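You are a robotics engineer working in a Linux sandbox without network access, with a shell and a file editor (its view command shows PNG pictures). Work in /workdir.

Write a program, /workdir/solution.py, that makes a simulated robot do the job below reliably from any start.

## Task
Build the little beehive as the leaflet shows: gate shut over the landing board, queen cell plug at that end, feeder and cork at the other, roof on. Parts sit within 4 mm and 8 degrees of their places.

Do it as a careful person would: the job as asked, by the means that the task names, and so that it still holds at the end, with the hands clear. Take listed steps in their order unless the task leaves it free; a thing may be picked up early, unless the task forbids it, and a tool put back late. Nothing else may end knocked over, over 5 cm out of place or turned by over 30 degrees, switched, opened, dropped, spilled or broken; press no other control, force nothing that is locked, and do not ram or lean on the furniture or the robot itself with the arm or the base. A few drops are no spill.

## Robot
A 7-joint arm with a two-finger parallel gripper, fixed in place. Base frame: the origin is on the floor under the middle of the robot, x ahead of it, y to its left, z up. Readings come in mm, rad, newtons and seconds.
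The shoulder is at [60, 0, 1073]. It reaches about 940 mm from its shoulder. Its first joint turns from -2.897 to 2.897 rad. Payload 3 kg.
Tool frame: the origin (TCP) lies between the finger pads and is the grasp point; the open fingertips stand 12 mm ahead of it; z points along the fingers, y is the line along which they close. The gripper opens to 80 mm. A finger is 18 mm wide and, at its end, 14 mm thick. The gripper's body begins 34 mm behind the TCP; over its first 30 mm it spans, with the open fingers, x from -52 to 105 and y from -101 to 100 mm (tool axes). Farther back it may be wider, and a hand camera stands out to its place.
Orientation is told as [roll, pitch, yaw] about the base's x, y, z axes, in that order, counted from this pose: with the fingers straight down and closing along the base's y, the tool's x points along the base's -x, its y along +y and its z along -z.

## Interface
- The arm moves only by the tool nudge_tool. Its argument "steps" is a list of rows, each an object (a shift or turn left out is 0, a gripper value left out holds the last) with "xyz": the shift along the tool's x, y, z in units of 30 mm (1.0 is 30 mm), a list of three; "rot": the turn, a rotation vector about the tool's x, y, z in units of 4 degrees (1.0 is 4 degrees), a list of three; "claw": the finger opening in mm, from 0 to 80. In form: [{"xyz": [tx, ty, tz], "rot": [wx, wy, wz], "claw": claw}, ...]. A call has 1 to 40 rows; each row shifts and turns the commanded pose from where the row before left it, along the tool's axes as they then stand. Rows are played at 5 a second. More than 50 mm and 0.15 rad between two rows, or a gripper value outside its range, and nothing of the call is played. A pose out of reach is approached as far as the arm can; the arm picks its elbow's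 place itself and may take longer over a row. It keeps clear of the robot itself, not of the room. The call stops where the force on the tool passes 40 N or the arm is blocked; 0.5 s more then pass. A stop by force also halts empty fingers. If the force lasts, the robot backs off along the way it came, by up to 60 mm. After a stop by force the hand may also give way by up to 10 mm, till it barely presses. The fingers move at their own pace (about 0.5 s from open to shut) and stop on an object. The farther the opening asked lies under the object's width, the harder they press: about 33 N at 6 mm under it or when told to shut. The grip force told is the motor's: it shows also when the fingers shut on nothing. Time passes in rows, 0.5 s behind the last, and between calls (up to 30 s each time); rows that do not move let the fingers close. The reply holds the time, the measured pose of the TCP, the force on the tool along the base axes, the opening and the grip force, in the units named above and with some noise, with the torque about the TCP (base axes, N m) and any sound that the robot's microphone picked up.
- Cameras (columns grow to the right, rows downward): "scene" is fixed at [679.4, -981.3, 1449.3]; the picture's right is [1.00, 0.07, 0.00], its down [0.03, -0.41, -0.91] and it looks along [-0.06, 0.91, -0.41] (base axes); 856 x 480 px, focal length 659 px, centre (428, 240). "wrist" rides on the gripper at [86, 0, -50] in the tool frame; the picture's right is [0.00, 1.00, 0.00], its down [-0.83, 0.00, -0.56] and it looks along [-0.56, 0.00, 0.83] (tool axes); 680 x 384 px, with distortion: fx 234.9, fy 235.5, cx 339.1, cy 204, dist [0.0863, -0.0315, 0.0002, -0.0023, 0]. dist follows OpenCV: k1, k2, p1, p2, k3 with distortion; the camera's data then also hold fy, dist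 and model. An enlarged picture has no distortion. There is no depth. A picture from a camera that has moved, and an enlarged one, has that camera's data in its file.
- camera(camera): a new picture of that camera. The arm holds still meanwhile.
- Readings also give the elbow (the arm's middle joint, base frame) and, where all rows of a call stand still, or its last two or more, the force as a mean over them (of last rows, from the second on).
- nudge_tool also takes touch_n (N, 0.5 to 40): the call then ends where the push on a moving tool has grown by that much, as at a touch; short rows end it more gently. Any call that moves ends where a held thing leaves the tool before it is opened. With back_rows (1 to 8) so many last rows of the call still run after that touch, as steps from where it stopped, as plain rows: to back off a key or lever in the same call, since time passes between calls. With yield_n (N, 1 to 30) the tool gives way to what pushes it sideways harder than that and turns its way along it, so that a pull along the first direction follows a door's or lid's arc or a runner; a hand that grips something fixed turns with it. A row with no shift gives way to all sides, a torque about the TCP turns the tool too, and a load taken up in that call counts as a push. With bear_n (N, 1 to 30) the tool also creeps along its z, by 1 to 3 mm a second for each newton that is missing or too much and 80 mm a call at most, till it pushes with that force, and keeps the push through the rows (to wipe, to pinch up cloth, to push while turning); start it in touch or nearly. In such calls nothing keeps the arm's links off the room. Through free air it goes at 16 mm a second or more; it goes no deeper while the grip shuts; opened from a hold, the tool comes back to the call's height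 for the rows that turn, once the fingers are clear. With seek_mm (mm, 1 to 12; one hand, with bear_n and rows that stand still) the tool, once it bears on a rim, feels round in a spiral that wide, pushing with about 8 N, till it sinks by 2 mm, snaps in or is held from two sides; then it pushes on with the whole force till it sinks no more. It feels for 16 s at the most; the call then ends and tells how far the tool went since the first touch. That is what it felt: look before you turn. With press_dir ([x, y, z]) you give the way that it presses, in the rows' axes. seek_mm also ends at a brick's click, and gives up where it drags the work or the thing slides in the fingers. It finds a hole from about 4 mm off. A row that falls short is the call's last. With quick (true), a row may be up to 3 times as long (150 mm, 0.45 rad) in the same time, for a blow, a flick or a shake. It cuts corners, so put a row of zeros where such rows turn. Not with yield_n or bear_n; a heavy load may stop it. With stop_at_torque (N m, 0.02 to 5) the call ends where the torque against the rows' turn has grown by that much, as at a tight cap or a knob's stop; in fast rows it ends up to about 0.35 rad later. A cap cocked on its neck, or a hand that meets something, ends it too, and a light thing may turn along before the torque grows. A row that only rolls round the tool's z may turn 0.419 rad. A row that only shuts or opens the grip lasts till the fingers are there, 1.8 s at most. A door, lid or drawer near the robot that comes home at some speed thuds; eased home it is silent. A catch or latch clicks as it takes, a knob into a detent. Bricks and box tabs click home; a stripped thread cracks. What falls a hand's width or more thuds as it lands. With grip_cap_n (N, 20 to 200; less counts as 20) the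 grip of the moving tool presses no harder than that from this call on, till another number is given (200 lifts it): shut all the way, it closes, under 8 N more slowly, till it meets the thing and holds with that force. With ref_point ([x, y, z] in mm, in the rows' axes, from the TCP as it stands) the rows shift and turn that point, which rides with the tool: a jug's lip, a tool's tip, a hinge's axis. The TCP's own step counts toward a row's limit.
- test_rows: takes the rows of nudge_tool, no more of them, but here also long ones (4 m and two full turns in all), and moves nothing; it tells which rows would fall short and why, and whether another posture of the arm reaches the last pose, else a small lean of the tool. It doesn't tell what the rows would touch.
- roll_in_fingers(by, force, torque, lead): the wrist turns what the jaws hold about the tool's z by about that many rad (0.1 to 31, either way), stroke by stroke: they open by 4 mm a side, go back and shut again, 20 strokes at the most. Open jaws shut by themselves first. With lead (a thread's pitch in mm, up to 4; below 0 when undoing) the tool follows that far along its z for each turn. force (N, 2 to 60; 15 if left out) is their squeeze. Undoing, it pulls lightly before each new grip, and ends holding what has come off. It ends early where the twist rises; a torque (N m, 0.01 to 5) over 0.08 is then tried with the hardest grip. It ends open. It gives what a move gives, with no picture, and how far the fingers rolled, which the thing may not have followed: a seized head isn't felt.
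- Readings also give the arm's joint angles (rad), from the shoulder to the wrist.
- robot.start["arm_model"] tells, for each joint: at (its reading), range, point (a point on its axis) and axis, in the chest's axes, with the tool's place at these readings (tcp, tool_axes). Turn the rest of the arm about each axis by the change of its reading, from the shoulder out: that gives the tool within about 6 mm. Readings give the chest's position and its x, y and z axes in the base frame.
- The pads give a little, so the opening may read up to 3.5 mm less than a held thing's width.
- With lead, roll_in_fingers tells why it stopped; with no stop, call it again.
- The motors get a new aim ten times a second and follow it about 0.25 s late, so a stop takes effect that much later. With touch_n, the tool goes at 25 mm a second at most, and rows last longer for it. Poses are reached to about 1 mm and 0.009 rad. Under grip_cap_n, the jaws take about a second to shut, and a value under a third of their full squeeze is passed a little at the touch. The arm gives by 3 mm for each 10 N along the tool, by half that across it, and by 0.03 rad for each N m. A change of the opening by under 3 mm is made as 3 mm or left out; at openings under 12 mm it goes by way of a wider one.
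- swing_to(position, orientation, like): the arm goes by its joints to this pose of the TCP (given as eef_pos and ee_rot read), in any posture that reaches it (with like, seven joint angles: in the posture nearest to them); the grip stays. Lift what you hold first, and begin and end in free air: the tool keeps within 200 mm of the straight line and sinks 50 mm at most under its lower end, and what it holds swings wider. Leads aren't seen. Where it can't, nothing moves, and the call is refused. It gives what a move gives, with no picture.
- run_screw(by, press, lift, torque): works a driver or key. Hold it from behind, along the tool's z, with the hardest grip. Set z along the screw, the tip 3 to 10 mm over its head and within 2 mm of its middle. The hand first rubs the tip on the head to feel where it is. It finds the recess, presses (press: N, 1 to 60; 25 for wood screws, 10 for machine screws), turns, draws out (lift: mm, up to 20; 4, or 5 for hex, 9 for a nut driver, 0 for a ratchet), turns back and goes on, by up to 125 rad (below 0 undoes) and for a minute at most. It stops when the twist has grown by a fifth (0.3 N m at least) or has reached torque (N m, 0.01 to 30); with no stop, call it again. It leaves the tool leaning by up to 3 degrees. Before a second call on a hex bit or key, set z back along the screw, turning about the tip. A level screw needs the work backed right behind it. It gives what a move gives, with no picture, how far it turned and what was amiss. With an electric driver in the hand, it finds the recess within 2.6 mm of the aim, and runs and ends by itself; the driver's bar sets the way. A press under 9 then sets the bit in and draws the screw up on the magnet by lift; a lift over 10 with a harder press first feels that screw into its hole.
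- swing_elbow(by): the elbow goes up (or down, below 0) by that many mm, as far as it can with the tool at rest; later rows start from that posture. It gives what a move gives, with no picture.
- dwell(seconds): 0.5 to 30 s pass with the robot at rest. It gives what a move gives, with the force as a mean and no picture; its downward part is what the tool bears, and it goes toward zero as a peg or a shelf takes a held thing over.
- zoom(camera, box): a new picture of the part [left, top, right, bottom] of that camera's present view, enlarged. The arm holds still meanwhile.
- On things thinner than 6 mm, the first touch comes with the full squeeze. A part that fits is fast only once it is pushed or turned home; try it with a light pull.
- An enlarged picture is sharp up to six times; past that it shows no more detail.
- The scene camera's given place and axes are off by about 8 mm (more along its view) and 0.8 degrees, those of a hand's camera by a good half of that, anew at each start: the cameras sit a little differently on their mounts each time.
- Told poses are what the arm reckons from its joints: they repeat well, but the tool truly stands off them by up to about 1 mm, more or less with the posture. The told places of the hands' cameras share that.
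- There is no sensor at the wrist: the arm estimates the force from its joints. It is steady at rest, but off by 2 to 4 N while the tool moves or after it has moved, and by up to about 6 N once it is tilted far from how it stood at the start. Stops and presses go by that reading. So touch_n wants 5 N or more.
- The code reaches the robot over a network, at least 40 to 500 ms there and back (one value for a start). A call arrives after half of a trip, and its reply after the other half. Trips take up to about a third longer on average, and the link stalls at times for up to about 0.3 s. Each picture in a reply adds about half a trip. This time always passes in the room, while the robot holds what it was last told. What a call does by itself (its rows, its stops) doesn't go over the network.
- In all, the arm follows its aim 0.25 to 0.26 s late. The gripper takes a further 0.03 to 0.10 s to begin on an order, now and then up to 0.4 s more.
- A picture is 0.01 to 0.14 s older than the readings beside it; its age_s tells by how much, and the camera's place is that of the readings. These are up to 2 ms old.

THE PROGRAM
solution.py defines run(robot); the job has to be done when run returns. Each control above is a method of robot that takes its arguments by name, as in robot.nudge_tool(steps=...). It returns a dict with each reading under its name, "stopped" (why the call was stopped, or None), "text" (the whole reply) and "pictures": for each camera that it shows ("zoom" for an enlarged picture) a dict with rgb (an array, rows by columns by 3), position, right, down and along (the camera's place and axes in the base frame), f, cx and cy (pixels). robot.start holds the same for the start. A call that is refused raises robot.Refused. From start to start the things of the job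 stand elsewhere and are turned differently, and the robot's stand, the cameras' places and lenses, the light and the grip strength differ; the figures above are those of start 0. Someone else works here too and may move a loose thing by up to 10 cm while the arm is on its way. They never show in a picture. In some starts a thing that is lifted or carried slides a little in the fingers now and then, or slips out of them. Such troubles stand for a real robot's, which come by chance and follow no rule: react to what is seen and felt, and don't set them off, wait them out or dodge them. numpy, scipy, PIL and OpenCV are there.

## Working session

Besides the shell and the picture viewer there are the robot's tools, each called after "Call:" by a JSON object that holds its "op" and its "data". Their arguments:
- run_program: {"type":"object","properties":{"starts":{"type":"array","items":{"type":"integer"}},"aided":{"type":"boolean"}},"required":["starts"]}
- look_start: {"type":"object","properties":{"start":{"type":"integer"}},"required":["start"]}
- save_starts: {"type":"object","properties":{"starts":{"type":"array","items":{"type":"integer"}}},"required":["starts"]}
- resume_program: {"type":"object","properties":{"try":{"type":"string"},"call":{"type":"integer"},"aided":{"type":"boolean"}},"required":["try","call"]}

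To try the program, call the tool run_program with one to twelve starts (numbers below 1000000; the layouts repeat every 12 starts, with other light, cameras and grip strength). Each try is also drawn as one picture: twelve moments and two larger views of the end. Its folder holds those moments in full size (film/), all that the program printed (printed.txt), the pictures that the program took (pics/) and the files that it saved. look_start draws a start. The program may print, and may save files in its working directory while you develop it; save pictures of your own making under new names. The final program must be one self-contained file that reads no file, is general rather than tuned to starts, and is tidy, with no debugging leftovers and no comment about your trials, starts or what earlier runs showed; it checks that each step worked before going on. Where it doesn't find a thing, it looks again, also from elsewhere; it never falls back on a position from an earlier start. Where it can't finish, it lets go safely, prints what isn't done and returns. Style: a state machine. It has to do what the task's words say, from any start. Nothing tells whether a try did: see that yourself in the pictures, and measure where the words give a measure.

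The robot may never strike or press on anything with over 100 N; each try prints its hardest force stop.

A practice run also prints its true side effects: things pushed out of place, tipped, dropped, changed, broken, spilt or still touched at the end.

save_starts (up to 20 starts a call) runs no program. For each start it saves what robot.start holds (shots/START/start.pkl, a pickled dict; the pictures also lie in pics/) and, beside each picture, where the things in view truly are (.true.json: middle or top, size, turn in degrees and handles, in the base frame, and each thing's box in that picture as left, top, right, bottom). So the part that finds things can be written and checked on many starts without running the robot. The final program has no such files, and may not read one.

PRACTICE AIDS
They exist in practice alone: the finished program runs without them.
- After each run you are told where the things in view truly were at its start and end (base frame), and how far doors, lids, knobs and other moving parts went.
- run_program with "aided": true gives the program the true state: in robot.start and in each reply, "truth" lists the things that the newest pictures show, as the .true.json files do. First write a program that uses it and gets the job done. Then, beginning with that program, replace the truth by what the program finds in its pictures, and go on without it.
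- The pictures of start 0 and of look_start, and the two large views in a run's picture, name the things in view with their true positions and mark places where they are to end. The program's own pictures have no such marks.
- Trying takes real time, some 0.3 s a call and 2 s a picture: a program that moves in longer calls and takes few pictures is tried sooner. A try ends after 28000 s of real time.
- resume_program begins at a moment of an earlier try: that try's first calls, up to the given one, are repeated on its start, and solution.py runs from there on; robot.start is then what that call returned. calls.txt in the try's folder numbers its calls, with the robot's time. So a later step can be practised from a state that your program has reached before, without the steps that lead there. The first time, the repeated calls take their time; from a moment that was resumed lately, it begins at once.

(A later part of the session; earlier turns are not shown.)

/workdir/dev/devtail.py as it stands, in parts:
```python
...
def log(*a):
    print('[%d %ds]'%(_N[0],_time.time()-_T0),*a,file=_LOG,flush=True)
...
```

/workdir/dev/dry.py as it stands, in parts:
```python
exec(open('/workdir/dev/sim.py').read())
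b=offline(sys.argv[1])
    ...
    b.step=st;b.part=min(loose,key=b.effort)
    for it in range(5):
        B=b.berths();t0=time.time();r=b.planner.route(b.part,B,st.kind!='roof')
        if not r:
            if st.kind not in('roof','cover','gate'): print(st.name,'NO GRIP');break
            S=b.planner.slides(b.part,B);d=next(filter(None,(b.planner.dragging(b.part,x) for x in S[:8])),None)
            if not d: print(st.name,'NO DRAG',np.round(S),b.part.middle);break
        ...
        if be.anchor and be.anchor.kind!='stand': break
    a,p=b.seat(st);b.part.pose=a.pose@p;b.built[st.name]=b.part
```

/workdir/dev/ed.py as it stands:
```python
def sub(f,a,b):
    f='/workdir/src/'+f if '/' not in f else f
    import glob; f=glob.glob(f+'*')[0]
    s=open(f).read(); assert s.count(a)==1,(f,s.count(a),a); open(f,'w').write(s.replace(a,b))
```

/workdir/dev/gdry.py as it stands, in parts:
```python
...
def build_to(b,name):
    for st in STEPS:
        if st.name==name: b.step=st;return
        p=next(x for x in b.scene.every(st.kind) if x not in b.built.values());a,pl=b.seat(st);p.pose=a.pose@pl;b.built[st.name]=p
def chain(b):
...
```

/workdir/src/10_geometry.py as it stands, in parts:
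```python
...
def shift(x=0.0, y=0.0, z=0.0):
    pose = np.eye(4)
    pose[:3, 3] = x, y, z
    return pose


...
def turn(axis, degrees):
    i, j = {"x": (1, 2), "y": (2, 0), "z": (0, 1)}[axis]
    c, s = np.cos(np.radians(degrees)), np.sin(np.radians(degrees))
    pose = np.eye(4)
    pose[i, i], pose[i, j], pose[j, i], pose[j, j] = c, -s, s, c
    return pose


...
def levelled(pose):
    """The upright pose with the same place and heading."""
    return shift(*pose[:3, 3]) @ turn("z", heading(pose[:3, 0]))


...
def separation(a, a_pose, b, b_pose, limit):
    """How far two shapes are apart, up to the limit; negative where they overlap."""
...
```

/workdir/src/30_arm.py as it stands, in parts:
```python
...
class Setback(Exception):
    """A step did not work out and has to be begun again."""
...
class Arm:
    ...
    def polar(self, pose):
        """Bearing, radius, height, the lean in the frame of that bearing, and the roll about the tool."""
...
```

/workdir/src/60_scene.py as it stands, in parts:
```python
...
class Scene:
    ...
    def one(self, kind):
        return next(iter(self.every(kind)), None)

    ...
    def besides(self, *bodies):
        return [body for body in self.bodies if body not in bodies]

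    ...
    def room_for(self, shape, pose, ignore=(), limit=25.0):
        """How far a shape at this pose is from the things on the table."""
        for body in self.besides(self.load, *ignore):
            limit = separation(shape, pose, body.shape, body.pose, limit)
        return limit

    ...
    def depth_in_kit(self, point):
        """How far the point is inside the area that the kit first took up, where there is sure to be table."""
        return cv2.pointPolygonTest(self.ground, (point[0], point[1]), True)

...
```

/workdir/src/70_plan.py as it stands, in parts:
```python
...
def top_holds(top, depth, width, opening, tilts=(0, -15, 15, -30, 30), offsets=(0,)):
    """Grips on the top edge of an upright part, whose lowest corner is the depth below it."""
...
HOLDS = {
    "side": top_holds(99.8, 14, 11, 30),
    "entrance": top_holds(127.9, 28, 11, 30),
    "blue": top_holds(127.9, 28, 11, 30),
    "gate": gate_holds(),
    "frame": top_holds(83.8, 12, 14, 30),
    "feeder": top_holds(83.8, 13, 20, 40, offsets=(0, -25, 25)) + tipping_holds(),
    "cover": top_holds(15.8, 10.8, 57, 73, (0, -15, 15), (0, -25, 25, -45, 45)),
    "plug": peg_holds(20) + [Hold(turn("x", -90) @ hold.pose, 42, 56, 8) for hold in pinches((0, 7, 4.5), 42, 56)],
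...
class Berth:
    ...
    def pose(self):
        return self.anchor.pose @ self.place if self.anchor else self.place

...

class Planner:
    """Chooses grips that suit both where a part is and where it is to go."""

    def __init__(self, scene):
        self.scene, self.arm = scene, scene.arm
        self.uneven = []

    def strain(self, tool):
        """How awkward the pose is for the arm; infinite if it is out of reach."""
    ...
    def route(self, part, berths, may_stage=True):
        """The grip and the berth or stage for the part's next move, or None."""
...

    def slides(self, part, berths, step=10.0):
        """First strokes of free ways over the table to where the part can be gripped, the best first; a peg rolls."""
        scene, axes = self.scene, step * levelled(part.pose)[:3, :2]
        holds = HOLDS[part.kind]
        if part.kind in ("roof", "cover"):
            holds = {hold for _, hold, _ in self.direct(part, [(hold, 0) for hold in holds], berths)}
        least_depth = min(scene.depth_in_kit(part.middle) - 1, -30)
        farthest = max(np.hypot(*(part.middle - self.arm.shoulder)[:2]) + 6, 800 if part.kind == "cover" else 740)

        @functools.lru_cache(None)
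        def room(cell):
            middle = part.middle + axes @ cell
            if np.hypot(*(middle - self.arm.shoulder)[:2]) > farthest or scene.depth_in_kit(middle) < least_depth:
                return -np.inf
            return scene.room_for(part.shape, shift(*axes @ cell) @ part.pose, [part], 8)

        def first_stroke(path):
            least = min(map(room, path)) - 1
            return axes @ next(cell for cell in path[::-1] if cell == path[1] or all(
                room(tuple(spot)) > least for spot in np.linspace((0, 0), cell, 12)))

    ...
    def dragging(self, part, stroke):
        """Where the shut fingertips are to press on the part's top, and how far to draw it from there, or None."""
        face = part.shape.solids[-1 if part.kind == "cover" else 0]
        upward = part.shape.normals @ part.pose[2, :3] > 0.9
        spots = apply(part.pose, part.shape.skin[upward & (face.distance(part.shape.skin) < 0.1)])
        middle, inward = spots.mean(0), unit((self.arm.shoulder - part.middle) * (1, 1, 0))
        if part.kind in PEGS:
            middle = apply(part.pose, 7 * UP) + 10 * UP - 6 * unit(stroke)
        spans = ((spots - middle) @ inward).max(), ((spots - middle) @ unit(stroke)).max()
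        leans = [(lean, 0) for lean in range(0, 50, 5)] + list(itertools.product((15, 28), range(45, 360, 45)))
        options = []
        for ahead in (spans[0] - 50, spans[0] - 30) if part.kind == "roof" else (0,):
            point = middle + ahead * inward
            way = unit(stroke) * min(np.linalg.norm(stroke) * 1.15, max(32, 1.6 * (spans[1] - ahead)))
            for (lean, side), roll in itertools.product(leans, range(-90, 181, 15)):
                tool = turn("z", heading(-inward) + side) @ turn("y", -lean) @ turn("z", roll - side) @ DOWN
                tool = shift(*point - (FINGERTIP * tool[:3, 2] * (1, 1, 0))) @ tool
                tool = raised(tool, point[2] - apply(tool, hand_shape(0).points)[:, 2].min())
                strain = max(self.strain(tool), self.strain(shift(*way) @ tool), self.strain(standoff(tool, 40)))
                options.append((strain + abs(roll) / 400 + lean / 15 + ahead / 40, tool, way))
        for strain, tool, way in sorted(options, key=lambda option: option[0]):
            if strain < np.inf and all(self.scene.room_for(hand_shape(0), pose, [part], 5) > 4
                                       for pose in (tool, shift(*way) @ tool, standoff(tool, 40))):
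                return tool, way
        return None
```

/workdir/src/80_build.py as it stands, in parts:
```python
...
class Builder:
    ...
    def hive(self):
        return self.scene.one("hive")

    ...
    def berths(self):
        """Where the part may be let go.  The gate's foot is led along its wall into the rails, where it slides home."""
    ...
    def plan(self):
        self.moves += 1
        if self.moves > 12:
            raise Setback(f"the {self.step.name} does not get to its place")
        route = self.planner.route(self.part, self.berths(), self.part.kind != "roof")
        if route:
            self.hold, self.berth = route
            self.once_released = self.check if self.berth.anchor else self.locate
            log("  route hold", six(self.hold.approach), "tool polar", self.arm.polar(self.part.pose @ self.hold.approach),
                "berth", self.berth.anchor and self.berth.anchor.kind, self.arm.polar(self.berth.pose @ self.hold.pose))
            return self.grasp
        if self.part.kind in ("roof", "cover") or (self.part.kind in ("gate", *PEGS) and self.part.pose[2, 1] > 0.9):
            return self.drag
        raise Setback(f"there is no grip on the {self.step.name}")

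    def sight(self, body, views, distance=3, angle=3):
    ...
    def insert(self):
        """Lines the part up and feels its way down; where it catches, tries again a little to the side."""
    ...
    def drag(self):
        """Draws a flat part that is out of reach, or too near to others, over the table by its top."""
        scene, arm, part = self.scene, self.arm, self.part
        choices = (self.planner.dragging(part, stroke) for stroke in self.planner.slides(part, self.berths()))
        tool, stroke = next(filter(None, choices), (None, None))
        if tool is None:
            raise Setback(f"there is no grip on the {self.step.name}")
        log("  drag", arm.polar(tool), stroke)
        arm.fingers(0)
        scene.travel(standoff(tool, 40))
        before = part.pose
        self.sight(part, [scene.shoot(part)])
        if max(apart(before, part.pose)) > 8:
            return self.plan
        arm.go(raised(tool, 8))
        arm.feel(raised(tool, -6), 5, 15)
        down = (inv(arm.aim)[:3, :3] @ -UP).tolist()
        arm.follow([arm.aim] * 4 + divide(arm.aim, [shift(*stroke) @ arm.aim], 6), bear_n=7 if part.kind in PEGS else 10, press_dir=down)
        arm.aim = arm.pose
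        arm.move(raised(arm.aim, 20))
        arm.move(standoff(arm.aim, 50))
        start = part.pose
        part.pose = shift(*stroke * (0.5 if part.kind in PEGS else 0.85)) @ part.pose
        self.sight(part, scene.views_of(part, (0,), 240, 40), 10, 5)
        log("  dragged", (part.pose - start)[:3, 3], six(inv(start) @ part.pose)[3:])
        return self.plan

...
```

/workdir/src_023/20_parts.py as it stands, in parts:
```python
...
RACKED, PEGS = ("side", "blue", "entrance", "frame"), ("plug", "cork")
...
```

View /tmp/top.png

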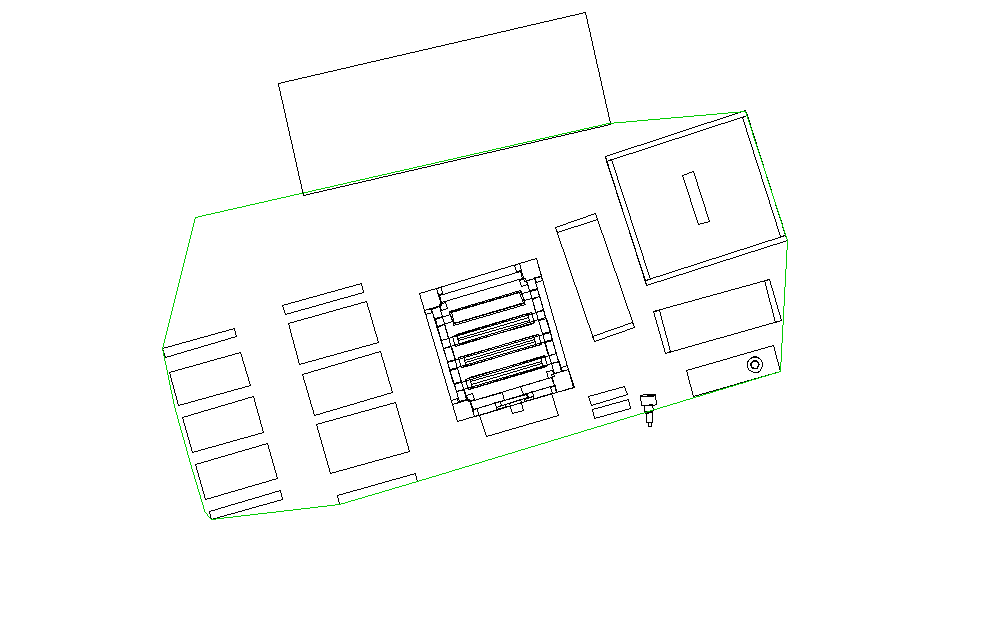

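```bash
cd /workdir && cat > /tmp/e4.py <<'EOF'
import sys; sys.path.insert(0,'/workdir/dev')
from ed import sub
sub('70_','top_holds(15.8, 10.8, 57, 73,','top_holds(15.8, 10.8, 57, 67,')
sub('70_','''    def slides(self, part, berths, step=10.0):''','''    def room_to_slide(self, part, offset):
        """The room round the part if it is shifted so; none if that is farther from the robot or towards the table's edge."""
        scene, middle = self.scene, part.middle + offset
        farthest = max(np.hypot(*(part.middle - self.arm.shoulder)[:2]) + 6, 760)
        if np.hypot(*(middle - self.arm.shoulder)[:2]) > farthest:
            return -np.inf
        if scene.depth_in_kit(middle) < min(scene.depth_in_kit(part.middle) - 1, -30):
            return -np.inf
        return scene.room_for(part.shape, shift(*offset) @ part.pose, [part], 8)

    def slides(self, part, berths, step=10.0):''')
sub('70_','''        scene, axes = self.scene, step * levelled(part.pose)[:3, :2]
        holds = HOLDS[part.kind]
''','''        axes, holds = step * levelled(part.pose)[:3, :2], HOLDS[part.kind]
        room = functools.lru_cache(None)(lambda cell: self.room_to_slide(part, axes @ cell))
''')
s=open('/workdir/src/70_plan.py').read()
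a=s.index('        least_depth = min(');b=s.index('        def first_stroke')
s=s[:a]+'\n'+s[b:]
s+='''
    def pulls(self, part, berths):
        """Yields bodies to drag, each with a stroke: the part itself, then loose neighbours that are in the way."""
        scene = self.scene
        yield from ((part, stroke) for stroke in self.slides(part, berths) if draggable(part))
        neighbours = [body for body in scene.besides(part, *scene.one("hive").riders)
                      if draggable(body) and separation(part.shape, part.pose, body.shape, body.pose, 60) < 60]
        for body in sorted(neighbours, key=lambda body: -body.shape.radius):
            scene.bodies.remove(body)
            helps = self.route(part, berths) or (draggable(part) and self.slides(part, berths))
            scene.bodies.append(body)
            strokes = [length * turn("z", yaw)[:3, 0] for length in (55, 30) for yaw in range(0, 360, 20)] if helps else []
            least = min(self.room_to_slide(body, np.zeros(3)), 3) - 1
            gains = [(separation(part.shape, part.pose, body.shape, shift(*stroke) @ body.pose, 120), k)
                     for k, stroke in enumerate(strokes)
                     if all(self.room_to_slide(body, stroke * share) > least for share in (0.25, 0.5, 0.75, 1))]
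            now = separation(part.shape, part.pose, body.shape, body.pose, 120)
            yield from ((body, strokes[k]) for gap, k in sorted(gains, reverse=True)[:4] if gap > now + 8)
'''
s=s.replace('''        yield from ((part, stroke) for stroke in self.slides(part, berths) if draggable(part))
''','''        if draggable(part):
            yield from ((part, stroke) for stroke in self.slides(part, berths))
''')
s=s.replace('''class Planner:''','''def draggable(body):
    """Whether the body lies so that fingertips pressed on its top can draw it over the table."""
    return body.kind in ("roof", "cover") or (body.kind in ("gate", *PEGS) and body.pose[2, 1] > 0.9)


class Planner:''')
open('/workdir/src/70_plan.py','w').write(s)
sub('80_','''        if self.part.kind in ("roof", "cover") or (self.part.kind in ("gate", *PEGS) and self.part.pose[2, 1] > 0.9):
            return self.drag
        raise Setback(f"there is no grip on the {self.step.name}")
''','''        return self.drag
''')
sub('80_','''        """Draws a flat part that is out of reach, or too near to others, over the table by its top."""
        scene, arm, part = self.scene, self.arm, self.part
        choices = (self.planner.dragging(part, stroke) for stroke in self.planner.slides(part, self.berths()))
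        tool, stroke = next(filter(None, choices), (None, None))
        if tool is None:
            raise Setback(f"there is no grip on the {self.step.name}")
        log("  drag", arm.polar(tool), stroke)
''','''        """Draws the part, if it is out of reach or hemmed in, or else a neighbour over the table by its top."""
        scene, arm = self.scene, self.arm
        choices = itertools.starmap(self.planner.dragging, self.planner.pulls(self.part, self.berths()))
        part, tool, stroke = next(filter(None, choices), (None, None, None))
        if part is None:
            raise Setback(f"there is no grip on the {self.step.name}")
        log("  drag", part.kind, arm.polar(tool), stroke)
''')
sub('70_','''        """Where the shut fingertips are to press on the part's top, and how far to draw it from there, or None."""''','''        """The part, where the shut fingertips are to press on its top and how far to draw it from there; or None."""''')
sub('70_','''                return tool, way
''','''                return part, tool, way
''')
for f in ('dry','gdry'):
    s=open(f'/workdir/dev/{f}.py').read()
    if f=='dry':
        a=s.index("            if st.kind not in('roof','cover','gate')");b=s.index("        h,be=r")
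        s=s[:a]+'''            d=next(filter(None,itertools.starmap(b.planner.dragging,b.planner.pulls(b.part,B))),None)
            if not d: print(st.name,'NO DRAG',b.part.middle);break
            print(st.name,'%.1fs drag'%(time.time()-t0),d[0].kind,d[2].round(),b.arm.polar(d[1]).round(1));d[0].pose=shift(*d[2]*.8)@d[0].pose;continue
'''+s[b:]
        s=s.replace("b.built[st.name]=b.part","b.built[st.name]=b.part;b.hive.riders.append(b.part)").replace('range(5)','range(8)')
    else:
        a=s.index("            S=b.planner.slides");b=s.index("        h,be=r")
        s=s[:a]+'''            d=next(filter(None,itertools.starmap(b.planner.dragging,b.planner.pulls(b.part,B))),None)
            if not d: return out+['FAIL']
            out.append('drag %s%s'%(d[0].kind,d[2][:2].round()));d[0].pose=shift(*d[2]*(.5 if d[0].kind in PEGS else .85))@d[0].pose;continue
'''+s[b:]
        s=s.replace("b.built[st.name]=p","b.built[st.name]=p;b.hive.riders.append(p)")
    open(f'/workdir/dev/{f}.py','w').write(s)
EOF
python3 /tmp/e4.py; python3 dev/dry.py dev/L/ck1010.pkl | cut -c1-170 | grep -e cover -e roof
```

```text
first cover 0.4s hive hold 0 cost 4.3 3.5 [743.9   0.    0.  128.7] [640.7   0.    0.  106.4]
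second cover 13.3s drag roof [ 11. -62.   0.] [ 11.8 805.4 781.2   0.   -0.2   0. ]
second cover 6.7s drag cover [ 19. -48.   0.] [ 19.3 747.3 767.8   0.    0.  105. ]
second cover 0.2s hive hold 0 cost 2.2 3.9 [749.8  -0.   -0.   31.6] [677.9   0.1  -0.2 105.5]
queen cell plug 0.2s cover hold 16 cost 5.0 6.4 [761.7  -0.6  -0.3 117. ] [626.4   0.9   0.3 107.4]
cork 0.7s cover hold 3 cost 2.4 3.5 [707.4   0.    0.   44.2] [681.3   0.    0.   45.4]
roof 1.6s drag roof [-82.  -3.   0.] [  8.5 803.8 781.2   0.   -0.2   0. ]
roof 0.0s hive hold 2 cost 2.9 1.7 [816.4   0.1  -0.2  38. ] [653.1   0.2   0.1 106.1]
```

```bash
cd /workdir && ./mk "dict(setbacks=4)"
```

```text
2212 solution.py
```

Call:
{"op": "run_program", "data": {"starts": [72,73,74,75,76,77,78,79,80,81,82,83]}}

```text
start 72: the program ran to its end; ended at 569 s after 299 calls; force stops 0; side effects: none; picture: runs/024_start72/film.png
truly, at the start (base frame, mm): hive floor middle [561.0, 330.0, 816.0], turned 138.0 degrees; notched side wall middle [385.0, 442.0, 790.0], turned -45.0 degrees; notched side wall middle [435.0, 491.0, 790.0], turned -45.0 degrees; blue end wall middle [484.0, 541.0, 804.0], turned -45.0 degrees; entrance wall middle [322.0, 378.0, 804.0], turned -45.0 degrees; wax frame middle [212.0, 516.0, 782.0], turned -45.0 degrees; wax frame middle [258.0, 562.0, 782.0], turned -45.0 degrees; wax frame middle [304.0, 608.0, 782.0], turned -45.0 degrees; red feeder middle [578.0, 576.0, 782.0], turned 152.0 degrees; entrance gate middle [546.0, 170.0, 758.0], turned 125.0 degrees; cover board middle [752.0, 325.0, 748.0], turned 49.0 degrees; cover board middle [733.0, 103.0, 748.0], turned -43.0 degrees; queen cell plug middle [624.0, 75.0, 750.0], turned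 152.0 degrees; cork stopper middle [697.0, 4.0, 773.0], turned -45.0 degrees; hive roof middle [891.0, 187.0, 766.0], turned -114.0 degrees
truly, at the end (base frame, mm): hive floor middle [561.0, 330.0, 816.0], turned 139.0 degrees; notched side wall middle [501.0, 363.0, 814.0], turned -131.0 degrees; notched side wall middle [600.0, 275.0, 814.0], turned -131.0 degrees; blue end wall middle [502.0, 264.0, 828.0], turned -42.0 degrees; entrance wall middle [603.0, 378.0, 828.0], turned 138.0 degrees; wax frame middle [212.0, 516.0, 782.0], turned -45.0 degrees; wax frame middle [258.0, 562.0, 782.0], turned -45.0 degrees; wax frame middle [304.0, 608.0, 782.0], turned -45.0 degrees; red feeder middle [578.0, 576.0, 782.0], turned 152.0 degrees; entrance gate middle [571.0, 366.0, 806.0], turned 140.0 degrees; cover board middle [752.0, 325.0, 748.0], turned 49.0 degrees; cover board middle [733.0, 103.0, 748.0], turned -43.0 degrees; queen cell plug middle [624.0, 75.0, 750.0], turned 152.0 degrees; cork stopper middle [697.0, 4.0, 773.0], turned -45.0 degrees; hive roof middle [891.0, 187.0, 766.0], turned -114.0 degrees
Not done: gate, first frame, second frame, third frame, feeder, first cover, second cover, queen cell plug, cork, roof - the gate is not where it was

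start 73: the program ran to its end; ended at 1026 s after 524 calls; force stops 0; side effects: none; picture: runs/024_start73/film.png
truly, at the start (base frame, mm): hive floor middle [546.0, 502.0, 816.0], turned 133.0 degrees; notched side wall middle [315.0, 513.0, 790.0], turned -45.0 degrees; notched side wall middle [364.0, 562.0, 790.0], turned -45.0 degrees; blue end wall middle [414.0, 612.0, 804.0], turned -45.0 degrees; entrance wall middle [251.0, 449.0, 804.0], turned -45.0 degrees; wax frame middle [141.0, 587.0, 782.0], turned -45.0 degrees; wax frame middle [187.0, 633.0, 782.0], turned -45.0 degrees; wax frame middle [233.0, 679.0, 782.0], turned -45.0 degrees; red feeder middle [361.0, 796.0, 782.0], turned 46.0 degrees; entrance gate middle [422.0, 303.0, 745.0], turned 102.0 degrees; cover board middle [604.0, 321.0, 748.0], turned 12.0 degrees; cover board middle [713.0, 121.0, 748.0], turned -25.0 degrees; queen cell plug middle [504.0, 255.0, 750.0], turned -117.0 degrees; cork stopper middle [626.0, 74.0, 773.0], turned -45.0 degrees; hive roof middle [890.0, 319.0, 766.0], turned -120.0 degrees
truly, at the end (base frame, mm): hive floor middle [549.0, 506.0, 816.0], turned 133.0 degrees; notched side wall middle [583.0, 447.0, 814.0], turned 43.0 degrees; blue end wall middle [484.0, 445.0, 828.0], turned -47.0 degrees; cover board middle [559.0, 517.0, 864.0], turned 133.0 degrees; cover board middle [517.0, 476.0, 864.0], turned 133.0 degrees; hive roof middle [538.0, 495.0, 897.0], turned -47.0 degrees; leaflet middle [716.0, 677.0, 873.0], turned -41.0 degrees
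The hive is built.

start 74: the program ran to its end; ended at 1494 s after 756 calls; force stops 3, the hardest at 40 N; side effects: none; picture: runs/024_start74/film.png
truly, at the start (base frame, mm): hive floor middle [491.0, 392.0, 816.0], turned 125.0 degrees; notched side wall middle [315.0, 513.0, 790.0], turned -45.0 degrees; notched side wall middle [364.0, 562.0, 790.0], turned -45.0 degrees; blue end wall middle [414.0, 612.0, 804.0], turned -45.0 degrees; entrance wall middle [251.0, 449.0, 804.0], turned -45.0 degrees; wax frame middle [141.0, 587.0, 782.0], turned -45.0 degrees; wax frame middle [187.0, 633.0, 782.0], turned -45.0 degrees; wax frame middle [233.0, 679.0, 782.0], turned -45.0 degrees; red feeder middle [367.0, 839.0, 782.0], turned 175.0 degrees; entrance gate middle [410.0, 208.0, 745.0], turned -123.0 degrees; cover board middle [629.0, 274.0, 748.0], turned -144.0 degrees; cover board middle [680.0, 106.0, 748.0], turned 138.0 degrees; queen cell plug middle [497.0, 175.0, 750.0], turned 105.0 degrees; cork stopper middle [626.0, 74.0, 773.0], turned -45.0 degrees; hive roof middle [836.0, 241.0, 766.0], turned 42.0 degrees
truly, at the end (base frame, mm): hive floor middle [553.0, 400.0, 816.0], turned 126.0 degrees; notched side wall middle [579.0, 338.0, 814.0], turned -144.0 degrees; blue end wall middle [481.0, 348.0, 828.0], turned -54.0 degrees; cover board middle [517.0, 374.0, 864.0], turned -55.0 degrees; cover board middle [566.0, 408.0, 864.0], turned 126.0 degrees; hive roof middle [541.0, 391.0, 897.0], turned 125.0 degrees; leaflet middle [662.0, 660.0, 873.0], turned -56.0 degrees
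The hive is built.

start 75: the program ran to its end; ended at 988 s after 609 calls; force stops 0; side effects: none; picture: runs/024_start75/film.png
truly, at the start (base frame, mm): hive floor middle [593.0, 309.0, 816.0], turned -43.0 degrees; notched side wall middle [421.0, 407.0, 790.0], turned -45.0 degrees; notched side wall middle [470.0, 456.0, 790.0], turned -45.0 degrees; blue end wall middle [520.0, 506.0, 804.0], turned -45.0 degrees; entrance wall middle [357.0, 343.0, 804.0], turned -45.0 degrees; wax frame middle [247.0, 481.0, 782.0], turned -45.0 degrees; wax frame middle [293.0, 527.0, 782.0], turned -45.0 degrees; wax frame middle [339.0, 573.0, 782.0], turned -45.0 degrees; red feeder middle [521.0, 683.0, 782.0], turned -63.0 degrees; entrance gate middle [676.0, 123.0, 745.0], turned 54.0 degrees; cover board middle [780.0, 259.0, 748.0], turned 47.0 degrees; cover board middle [817.0, 43.0, 748.0], turned -52.0 degrees; queen cell plug middle [534.0, 156.0, 750.0], turned 77.0 degrees; cork stopper middle [732.0, -32.0, 773.0], turned -45.0 degrees; hive roof middle [917.0, 177.0, 766.0], turned -54.0 degrees
truly, at the end (base frame, mm): hive floor middle [591.0, 308.0, 816.0], turned -43.0 degrees; notched side wall middle [649.0, 274.0, 814.0], turned -133.0 degrees; entrance wall middle [548.0, 262.0, 828.0], turned -43.0 degrees; entrance gate middle [540.0, 254.0, 809.0], turned -43.0 degrees; cover board middle [622.0, 340.0, 864.0], turned 137.0 degrees; cover board middle [581.0, 299.0, 864.0], turned -43.0 degrees; hive roof middle [602.0, 319.0, 897.0], turned -43.0 degrees; leaflet middle [817.0, 549.0, 873.0], turned -43.0 degrees
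The hive is built.

start 76: the program ran to its end; ended at 1195 s after 735 calls; force stops 1, the hardest at 40 N; side effects: none; picture: runs/024_start76/film.png
truly, at the start (base frame, mm): hive floor middle [522.0, 311.0, 816.0], turned -43.0 degrees; notched side wall middle [385.0, 442.0, 790.0], turned -45.0 degrees; notched side wall middle [435.0, 491.0, 790.0], turned -45.0 degrees; blue end wall middle [484.0, 541.0, 804.0], turned -45.0 degrees; entrance wall middle [322.0, 378.0, 804.0], turned -45.0 degrees; wax frame middle [212.0, 516.0, 782.0], turned -45.0 degrees; wax frame middle [258.0, 562.0, 782.0], turned -45.0 degrees; wax frame middle [304.0, 608.0, 782.0], turned -45.0 degrees; red feeder middle [389.0, 726.0, 782.0], turned 120.0 degrees; entrance gate middle [552.0, 142.0, 785.0], turned -45.0 degrees; cover board middle [693.0, 244.0, 748.0], turned 40.0 degrees; cover board middle [758.0, 42.0, 748.0], turned -37.0 degrees; queen cell plug middle [578.0, 189.0, 750.0], turned -175.0 degrees; cork stopper middle [697.0, 4.0, 773.0], turned -45.0 degrees; hive roof middle [924.0, 161.0, 766.0], turned -60.0 degrees
truly, at the end (base frame, mm): hive floor middle [521.0, 308.0, 816.0], turned -43.0 degrees; notched side wall middle [580.0, 274.0, 814.0], turned -133.0 degrees; entrance wall middle [479.0, 261.0, 828.0], turned -43.0 degrees; entrance gate middle [471.0, 252.0, 809.0], turned -43.0 degrees; cover board middle [513.0, 297.0, 864.0], turned 137.0 degrees; cover board middle [552.0, 341.0, 864.0], turned -42.0 degrees; hive roof middle [532.0, 319.0, 897.0], turned -42.0 degrees; leaflet middle [766.0, 556.0, 873.0], turned -55.0 degrees
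The hive is built.

start 77: the program ran to its end; ended at 811 s after 570 calls; force stops 0; side effects: none; picture: runs/024_start77/film.png
truly, at the start (base frame, mm): hive floor middle [471.0, 363.0, 816.0], turned -46.0 degrees; notched side wall middle [350.0, 477.0, 790.0], turned -45.0 degrees; notched side wall middle [400.0, 527.0, 790.0], turned -45.0 degrees; blue end wall middle [449.0, 576.0, 804.0], turned -45.0 degrees; entrance wall middle [286.0, 414.0, 804.0], turned -45.0 degrees; wax frame middle [177.0, 552.0, 782.0], turned -45.0 degrees; wax frame middle [223.0, 598.0, 782.0], turned -45.0 degrees; wax frame middle [269.0, 643.0, 782.0], turned -45.0 degrees; red feeder middle [381.0, 735.0, 782.0], turned -171.0 degrees; entrance gate middle [589.0, 206.0, 745.0], turned 115.0 degrees; cover board middle [630.0, 315.0, 748.0], turned 58.0 degrees; cover board middle [688.0, 156.0, 748.0], turned -45.0 degrees; queen cell plug middle [575.0, 85.0, 750.0], turned -136.0 degrees; cork stopper middle [661.0, 39.0, 773.0], turned -45.0 degrees; hive roof middle [905.0, 221.0, 766.0], turned 21.0 degrees
truly, at the end (base frame, mm): hive floor middle [472.0, 362.0, 816.0], turned -46.0 degrees; notched side wall middle [528.0, 325.0, 814.0], turned -136.0 degrees; entrance wall middle [426.0, 319.0, 828.0], turned -46.0 degrees; entrance gate middle [418.0, 310.0, 809.0], turned -46.0 degrees; cover board middle [504.0, 393.0, 864.0], turned 134.0 degrees; cover board middle [461.0, 352.0, 864.0], turned -46.0 degrees; hive roof middle [484.0, 372.0, 897.0], turned 134.0 degrees; leaflet middle [678.0, 597.0, 873.0], turned -43.0 degrees
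The hive is built.

start 78: the program ran to its end; ended at 972 s after 574 calls; force stops 0; side effects: none; picture: runs/024_start78/film.png
truly, at the start (base frame, mm): hive floor middle [538.0, 376.0, 816.0], turned -39.0 degrees; notched side wall middle [385.0, 513.0, 790.0], turned -45.0 degrees; notched side wall middle [435.0, 562.0, 790.0], turned -45.0 degrees; blue end wall middle [484.0, 612.0, 804.0], turned -45.0 degrees; entrance wall middle [322.0, 449.0, 804.0], turned -45.0 degrees; wax frame middle [212.0, 587.0, 782.0], turned -45.0 degrees; wax frame middle [258.0, 633.0, 782.0], turned -45.0 degrees; wax frame middle [304.0, 679.0, 782.0], turned -45.0 degrees; red feeder middle [400.0, 771.0, 782.0], turned -179.0 degrees; entrance gate middle [449.0, 237.0, 745.0], turned 88.0 degrees; cover board middle [674.0, 297.0, 748.0], turned 48.0 degrees; cover board middle [762.0, 104.0, 748.0], turned -45.0 degrees; queen cell plug middle [609.0, 148.0, 750.0], turned -95.0 degrees; cork stopper middle [697.0, 74.0, 773.0], turned -45.0 degrees; hive roof middle [851.0, 246.0, 766.0], turned 45.0 degrees
truly, at the end (base frame, mm): hive floor middle [537.0, 377.0, 816.0], turned -40.0 degrees; notched side wall middle [597.0, 346.0, 814.0], turned -130.0 degrees; entrance wall middle [496.0, 328.0, 828.0], turned -40.0 degrees; entrance gate middle [489.0, 319.0, 809.0], turned -40.0 degrees; cover board middle [567.0, 411.0, 864.0], turned 140.0 degrees; cover board middle [529.0, 366.0, 864.0], turned -40.0 degrees; hive roof middle [547.0, 389.0, 897.0], turned 140.0 degrees
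The hive is built.

start 79: the program ran to its end; ended at 910 s after 583 calls; force stops 0; side effects: none; picture: runs/024_start79/film.png
truly, at the start (base frame, mm): hive floor middle [576.0, 298.0, 816.0], turned -61.0 degrees; notched side wall middle [421.0, 407.0, 790.0], turned -45.0 degrees; notched side wall middle [470.0, 456.0, 790.0], turned -45.0 degrees; blue end wall middle [520.0, 506.0, 804.0], turned -45.0 degrees; entrance wall middle [357.0, 343.0, 804.0], turned -45.0 degrees; wax frame middle [247.0, 481.0, 782.0], turned -45.0 degrees; wax frame middle [293.0, 527.0, 782.0], turned -45.0 degrees; wax frame middle [339.0, 573.0, 782.0], turned -45.0 degrees; red feeder middle [420.0, 707.0, 782.0], turned -109.0 degrees; entrance gate middle [433.0, 188.0, 745.0], turned -115.0 degrees; cover board middle [708.0, 199.0, 748.0], turned 47.0 degrees; cover board middle [754.0, 49.0, 748.0], turned -58.0 degrees; queen cell plug middle [560.0, 97.0, 750.0], turned -119.0 degrees; cork stopper middle [732.0, -32.0, 773.0], turned -45.0 degrees; hive roof middle [907.0, 164.0, 766.0], turned 156.0 degrees
truly, at the end (base frame, mm): hive floor middle [575.0, 297.0, 816.0], turned -61.0 degrees; notched side wall middle [620.0, 247.0, 814.0], turned 29.0 degrees; entrance wall middle [520.0, 266.0, 828.0], turned -61.0 degrees; entrance gate middle [509.0, 260.0, 809.0], turned -60.0 degrees; cover board middle [615.0, 317.0, 864.0], turned 119.0 degrees; cover board middle [562.0, 289.0, 864.0], turned -61.0 degrees; hive roof middle [589.0, 303.0, 897.0], turned -61.0 degrees; leaflet middle [763.0, 546.0, 873.0], turned -31.0 degrees
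The hive is built.

start 80: the program ran to its end; ended at 627 s after 307 calls; force stops 0; side effects: none; picture: runs/024_start80/film.png
truly, at the start (base frame, mm): hive floor middle [663.0, 384.0, 816.0], turned -134.0 degrees; notched side wall middle [421.0, 407.0, 790.0], turned -45.0 degrees; notched side wall middle [470.0, 456.0, 790.0], turned -45.0 degrees; blue end wall middle [520.0, 506.0, 804.0], turned -45.0 degrees; entrance wall middle [357.0, 343.0, 804.0], turned -45.0 degrees; wax frame middle [247.0, 481.0, 782.0], turned -45.0 degrees; wax frame middle [293.0, 527.0, 782.0], turned -45.0 degrees; wax frame middle [339.0, 573.0, 782.0], turned -45.0 degrees; red feeder middle [419.0, 663.0, 782.0], turned 125.0 degrees; entrance gate middle [513.0, 227.0, 745.0], turned -40.0 degrees; cover board middle [706.0, 157.0, 748.0], turned 47.0 degrees; cover board middle [774.0, 11.0, 748.0], turned -49.0 degrees; queen cell plug middle [591.0, 157.0, 750.0], turned -166.0 degrees; cork stopper middle [732.0, -32.0, 773.0], turned -45.0 degrees; hive roof middle [928.0, 114.0, 766.0], turned -55.0 degrees
truly, at the end (base frame, mm): hive floor middle [663.0, 383.0, 816.0], turned -134.0 degrees; notched side wall middle [629.0, 325.0, 814.0], turned -44.0 degrees; notched side wall middle [720.0, 420.0, 814.0], turned -43.0 degrees; blue end wall middle [727.0, 322.0, 828.0], turned -134.0 degrees; entrance wall middle [618.0, 428.0, 828.0], turned -134.0 degrees; wax frame middle [265.0, 503.0, 780.0], turned -45.0 degrees; wax frame middle [297.0, 530.0, 783.0], turned -45.0 degrees; wax frame middle [339.0, 573.0, 782.0], turned -45.0 degrees; red feeder middle [419.0, 663.0, 782.0], turned 125.0 degrees; cover board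 middle [706.0, 157.0, 748.0], turned 47.0 degrees; cover board middle [774.0, 11.0, 748.0], turned -49.0 degrees; queen cell plug middle [591.0, 157.0, 750.0], turned -166.0 degrees; cork stopper middle [732.0, -32.0, 773.0], turned -45.0 degrees; hive roof middle [928.0, 114.0, 766.0], turned -55.0 degrees
Not done: first frame, second frame, third frame, feeder, first cover, second cover, queen cell plug, cork, roof - the frame is not in sight

start 81: the program ran to its end; ended at 868 s after 589 calls; force stops 0; side effects: none; picture: runs/024_start81/film.png
truly, at the start (base frame, mm): hive floor middle [586.0, -35.0, 816.0], turned -89.0 degrees; notched side wall middle [585.0, 140.0, 790.0], turned -90.0 degrees; notched side wall middle [655.0, 140.0, 790.0], turned -90.0 degrees; blue end wall middle [725.0, 140.0, 804.0], turned -90.0 degrees; entrance wall middle [495.0, 140.0, 804.0], turned -90.0 degrees; wax frame middle [515.0, 315.0, 782.0], turned -90.0 degrees; wax frame middle [580.0, 315.0, 782.0], turned -90.0 degrees; wax frame middle [645.0, 315.0, 782.0], turned -90.0 degrees; red feeder middle [878.0, 372.0, 782.0], turned -34.0 degrees; entrance gate middle [561.0, -196.0, 745.0], turned 130.0 degrees; cover board middle [665.0, -212.0, 748.0], turned 24.0 degrees; cover board middle [575.0, -397.0, 748.0], turned -95.0 degrees; queen cell plug middle [523.0, -280.0, 750.0], turned 121.0 degrees; cork stopper middle [495.0, -390.0, 773.0], turned -90.0 degrees; hive roof middle [758.0, -495.0, 766.0], turned 45.0 degrees
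truly, at the end (base frame, mm): hive floor middle [586.0, -36.0, 816.0], turned -89.0 degrees; notched side wall middle [601.0, -102.0, 814.0], turned -179.0 degrees; entrance gate middle [510.0, -38.0, 809.0], turned -89.0 degrees; cover board middle [570.0, -38.0, 864.0], turned 91.0 degrees; cover board middle [630.0, -36.0, 864.0], turned -89.0 degrees; hive roof middle [600.0, -35.0, 897.0], turned 91.0 degrees; leaflet middle [952.0, 63.0, 873.0], turned -80.0 degrees
The hive is built.

start 82: the program ran to its end; ended at 929 s after 617 calls; force stops 0; side effects: none; picture: runs/024_start82/film.png
truly, at the start (base frame, mm): hive floor middle [618.0, 310.0, 816.0], turned -44.0 degrees; notched side wall middle [456.0, 442.0, 790.0], turned -45.0 degrees; notched side wall middle [506.0, 491.0, 790.0], turned -45.0 degrees; blue end wall middle [555.0, 541.0, 804.0], turned -45.0 degrees; entrance wall middle [392.0, 378.0, 804.0], turned -45.0 degrees; wax frame middle [283.0, 516.0, 782.0], turned -45.0 degrees; wax frame middle [329.0, 562.0, 782.0], turned -45.0 degrees; wax frame middle [375.0, 608.0, 782.0], turned -45.0 degrees; red feeder middle [543.0, 712.0, 782.0], turned -143.0 degrees; entrance gate middle [511.0, 184.0, 745.0], turned -64.0 degrees; cover board middle [765.0, 247.0, 748.0], turned 48.0 degrees; cover board middle [799.0, 79.0, 748.0], turned -45.0 degrees; queen cell plug middle [645.0, 98.0, 750.0], turned 123.0 degrees; cork stopper middle [767.0, 4.0, 773.0], turned -45.0 degrees; hive roof middle [922.0, 180.0, 766.0], turned 47.0 degrees
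truly, at the end (base frame, mm): hive floor middle [618.0, 308.0, 816.0], turned -44.0 degrees; notched side wall middle [675.0, 272.0, 814.0], turned -134.0 degrees; entrance wall middle [574.0, 263.0, 828.0], turned -44.0 degrees; entrance gate middle [565.0, 254.0, 809.0], turned -44.0 degrees; cover board middle [648.0, 339.0, 864.0], turned 136.0 degrees; cover board middle [608.0, 297.0, 864.0], turned -44.0 degrees; hive roof middle [629.0, 318.0, 897.0], turned 136.0 degrees; leaflet middle [884.0, 548.0, 873.0], turned -48.0 degrees
The hive is built.

start 83: the program ran to its end; ended at 921 s after 627 calls; force stops 0; side effects: none; picture: runs/024_start83/film.png
truly, at the start (base frame, mm): hive floor middle [491.0, 423.0, 816.0], turned 128.0 degrees; notched side wall middle [350.0, 548.0, 790.0], turned -45.0 degrees; notched side wall middle [400.0, 598.0, 790.0], turned -45.0 degrees; blue end wall middle [449.0, 647.0, 804.0], turned -45.0 degrees; entrance wall middle [286.0, 484.0, 804.0], turned -45.0 degrees; wax frame middle [177.0, 622.0, 782.0], turned -45.0 degrees; wax frame middle [223.0, 668.0, 782.0], turned -45.0 degrees; wax frame middle [269.0, 714.0, 782.0], turned -45.0 degrees; red feeder middle [398.0, 769.0, 782.0], turned 137.0 degrees; entrance gate middle [576.0, 292.0, 745.0], turned 117.0 degrees; cover board middle [696.0, 382.0, 748.0], turned 48.0 degrees; cover board middle [723.0, 175.0, 748.0], turned -45.0 degrees; queen cell plug middle [578.0, 191.0, 750.0], turned -31.0 degrees; cork stopper middle [661.0, 110.0, 773.0], turned -45.0 degrees; hive roof middle [913.0, 274.0, 766.0], turned 87.0 degrees
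truly, at the end (base frame, mm): hive floor middle [493.0, 424.0, 816.0], turned 128.0 degrees; notched side wall middle [523.0, 363.0, 814.0], turned -142.0 degrees; blue end wall middle [423.0, 369.0, 828.0], turned -52.0 degrees; cover board middle [459.0, 397.0, 864.0], turned 129.0 degrees; cover board middle [505.0, 433.0, 864.0], turned -52.0 degrees; hive roof middle [483.0, 414.0, 897.0], turned 128.0 degrees; leaflet middle [714.0, 706.0, 873.0], turned -49.0 degrees
The hive is built.
```

View /workdir/runs/024_start77/film.png

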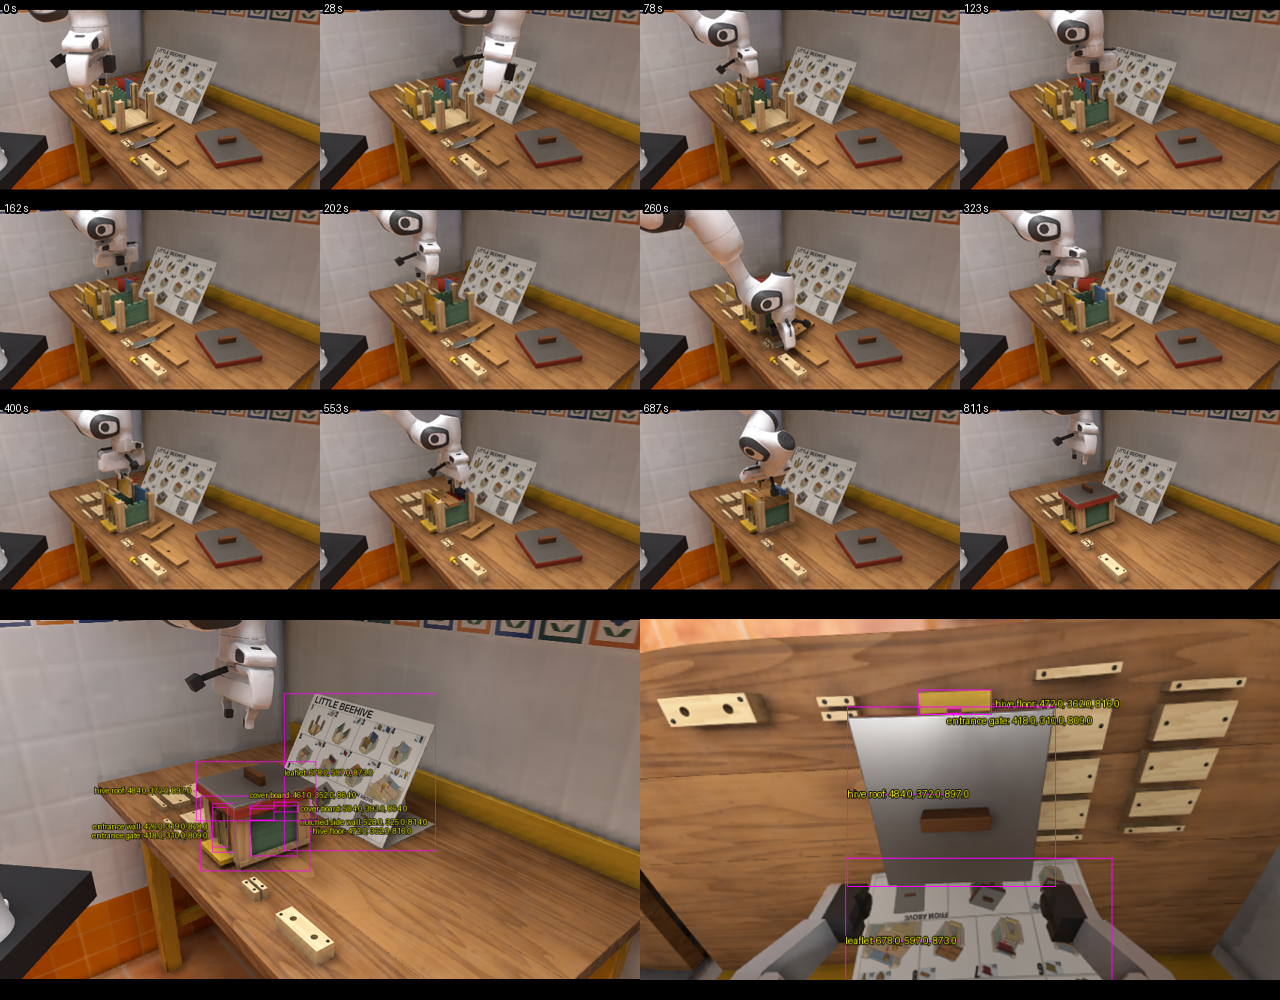

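```bash
cd /workdir; cp -r src src_024; for r in runs/024_*; do echo "== $r: $(grep -c SETBACK $r/log.txt)"; grep -e SETBACK -e "stop:.*limit" -e "left the tool" -e SLID $r/log.txt | cut -c1-110 | uniq -f2 | head -8; done
```

```text
== runs/024_start72: 5
[58 325s]   SLID
[222 658s]   stop: stopped in row 29: the held thing left the tool; the commanded pose is now the measured one
[222 658s] SETBACK the arm did not arrive (stopped in row 29: the held thing left the tool; the commanded pose
[222 658s] SETBACK the gate slipped out of the fingers
[264 732s] SETBACK the gate is not where it was
== runs/024_start73: 0
== runs/024_start74: 6
[35 271s] SETBACK the hive is not where it was
[114 476s]   stop: stopped in row 3: the held thing left the tool; the commanded pose is now the measured one 
[114 476s] SETBACK the arm did not arrive (stopped in row 3: the held thing left the tool; the commanded pose 
[114 476s] SETBACK the second side wall slipped out of the fingers
[231 721s]   stop: stopped in row 24: the force on the tool passed its limit at 40 N (the readings are from af
[231 721s] SETBACK the arm did not arrive (stopped in row 24: the force on the tool passed its limit at 40 N (
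[270 800s]   stop: stopped in row 26: the force on the tool passed its limit at 40 N (the readings are from af
[270 800s] SETBACK the arm did not arrive (stopped in row 26: the force on the tool passed its limit at 40 N (
== runs/024_start75: 5
[45 306s]   stop: stopped in row 3: the held thing left the tool; the commanded pose is now the measured one [
[45 306s] SETBACK the arm did not arrive (stopped in row 3: the held thing left the tool; the commanded pose i
[45 306s] SETBACK the first side wall slipped out of the fingers
[99 406s]   SLID
[344 802s] SETBACK the first cover slipped out of the fingers
[345 802s]   stop: stopped in row 1: the held thing left the tool; the commanded pose is now the measured one 
[503 1078s] SETBACK there is no grip on the cork
== runs/024_start76: 4
[421 949s] SETBACK the plug is not where it was
[678 1364s]   stop: stopped in row 1: the force on the tool passed its limit at 40 N (the readings are from af
[683 1367s] SETBACK the roof is not where it was
== runs/024_start77: 0
== runs/024_start78: 0
[490 1089s]   SLID
== runs/024_start79: 0
== runs/024_start80: 5
[213 648s]   stop: stopped in row 5: the held thing left the tool; the commanded pose is now the measured one 
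[213 648s] SETBACK the arm did not arrive (stopped in row 5: the held thing left the tool; the commanded pose 
[213 648s] SETBACK the first frame slipped out of the fingers
[244 697s] SETBACK the frame is not in sight
== runs/024_start81: 1
[498 1011s] SETBACK there is no grip on the cork
== runs/024_start82: 2
[207 570s]   stop: stopped in row 3: the held thing left the tool; the commanded pose is now the measured one 
[207 570s] SETBACK the arm did not arrive (stopped in row 3: the held thing left the tool; the commanded pose 
[207 570s] SETBACK the first frame slipped out of the fingers
[429 965s]   SLID
== runs/024_start83: 2
[237 631s]   stop: stopped in row 1: the held thing left the tool; the commanded pose is now the measured one 
[237 631s] SETBACK the arm did not arrive (stopped in row 1: the held thing left the tool; the commanded pose 
[237 631s] SETBACK the first frame slipped out of the fingers
[302 728s]   SLID
```

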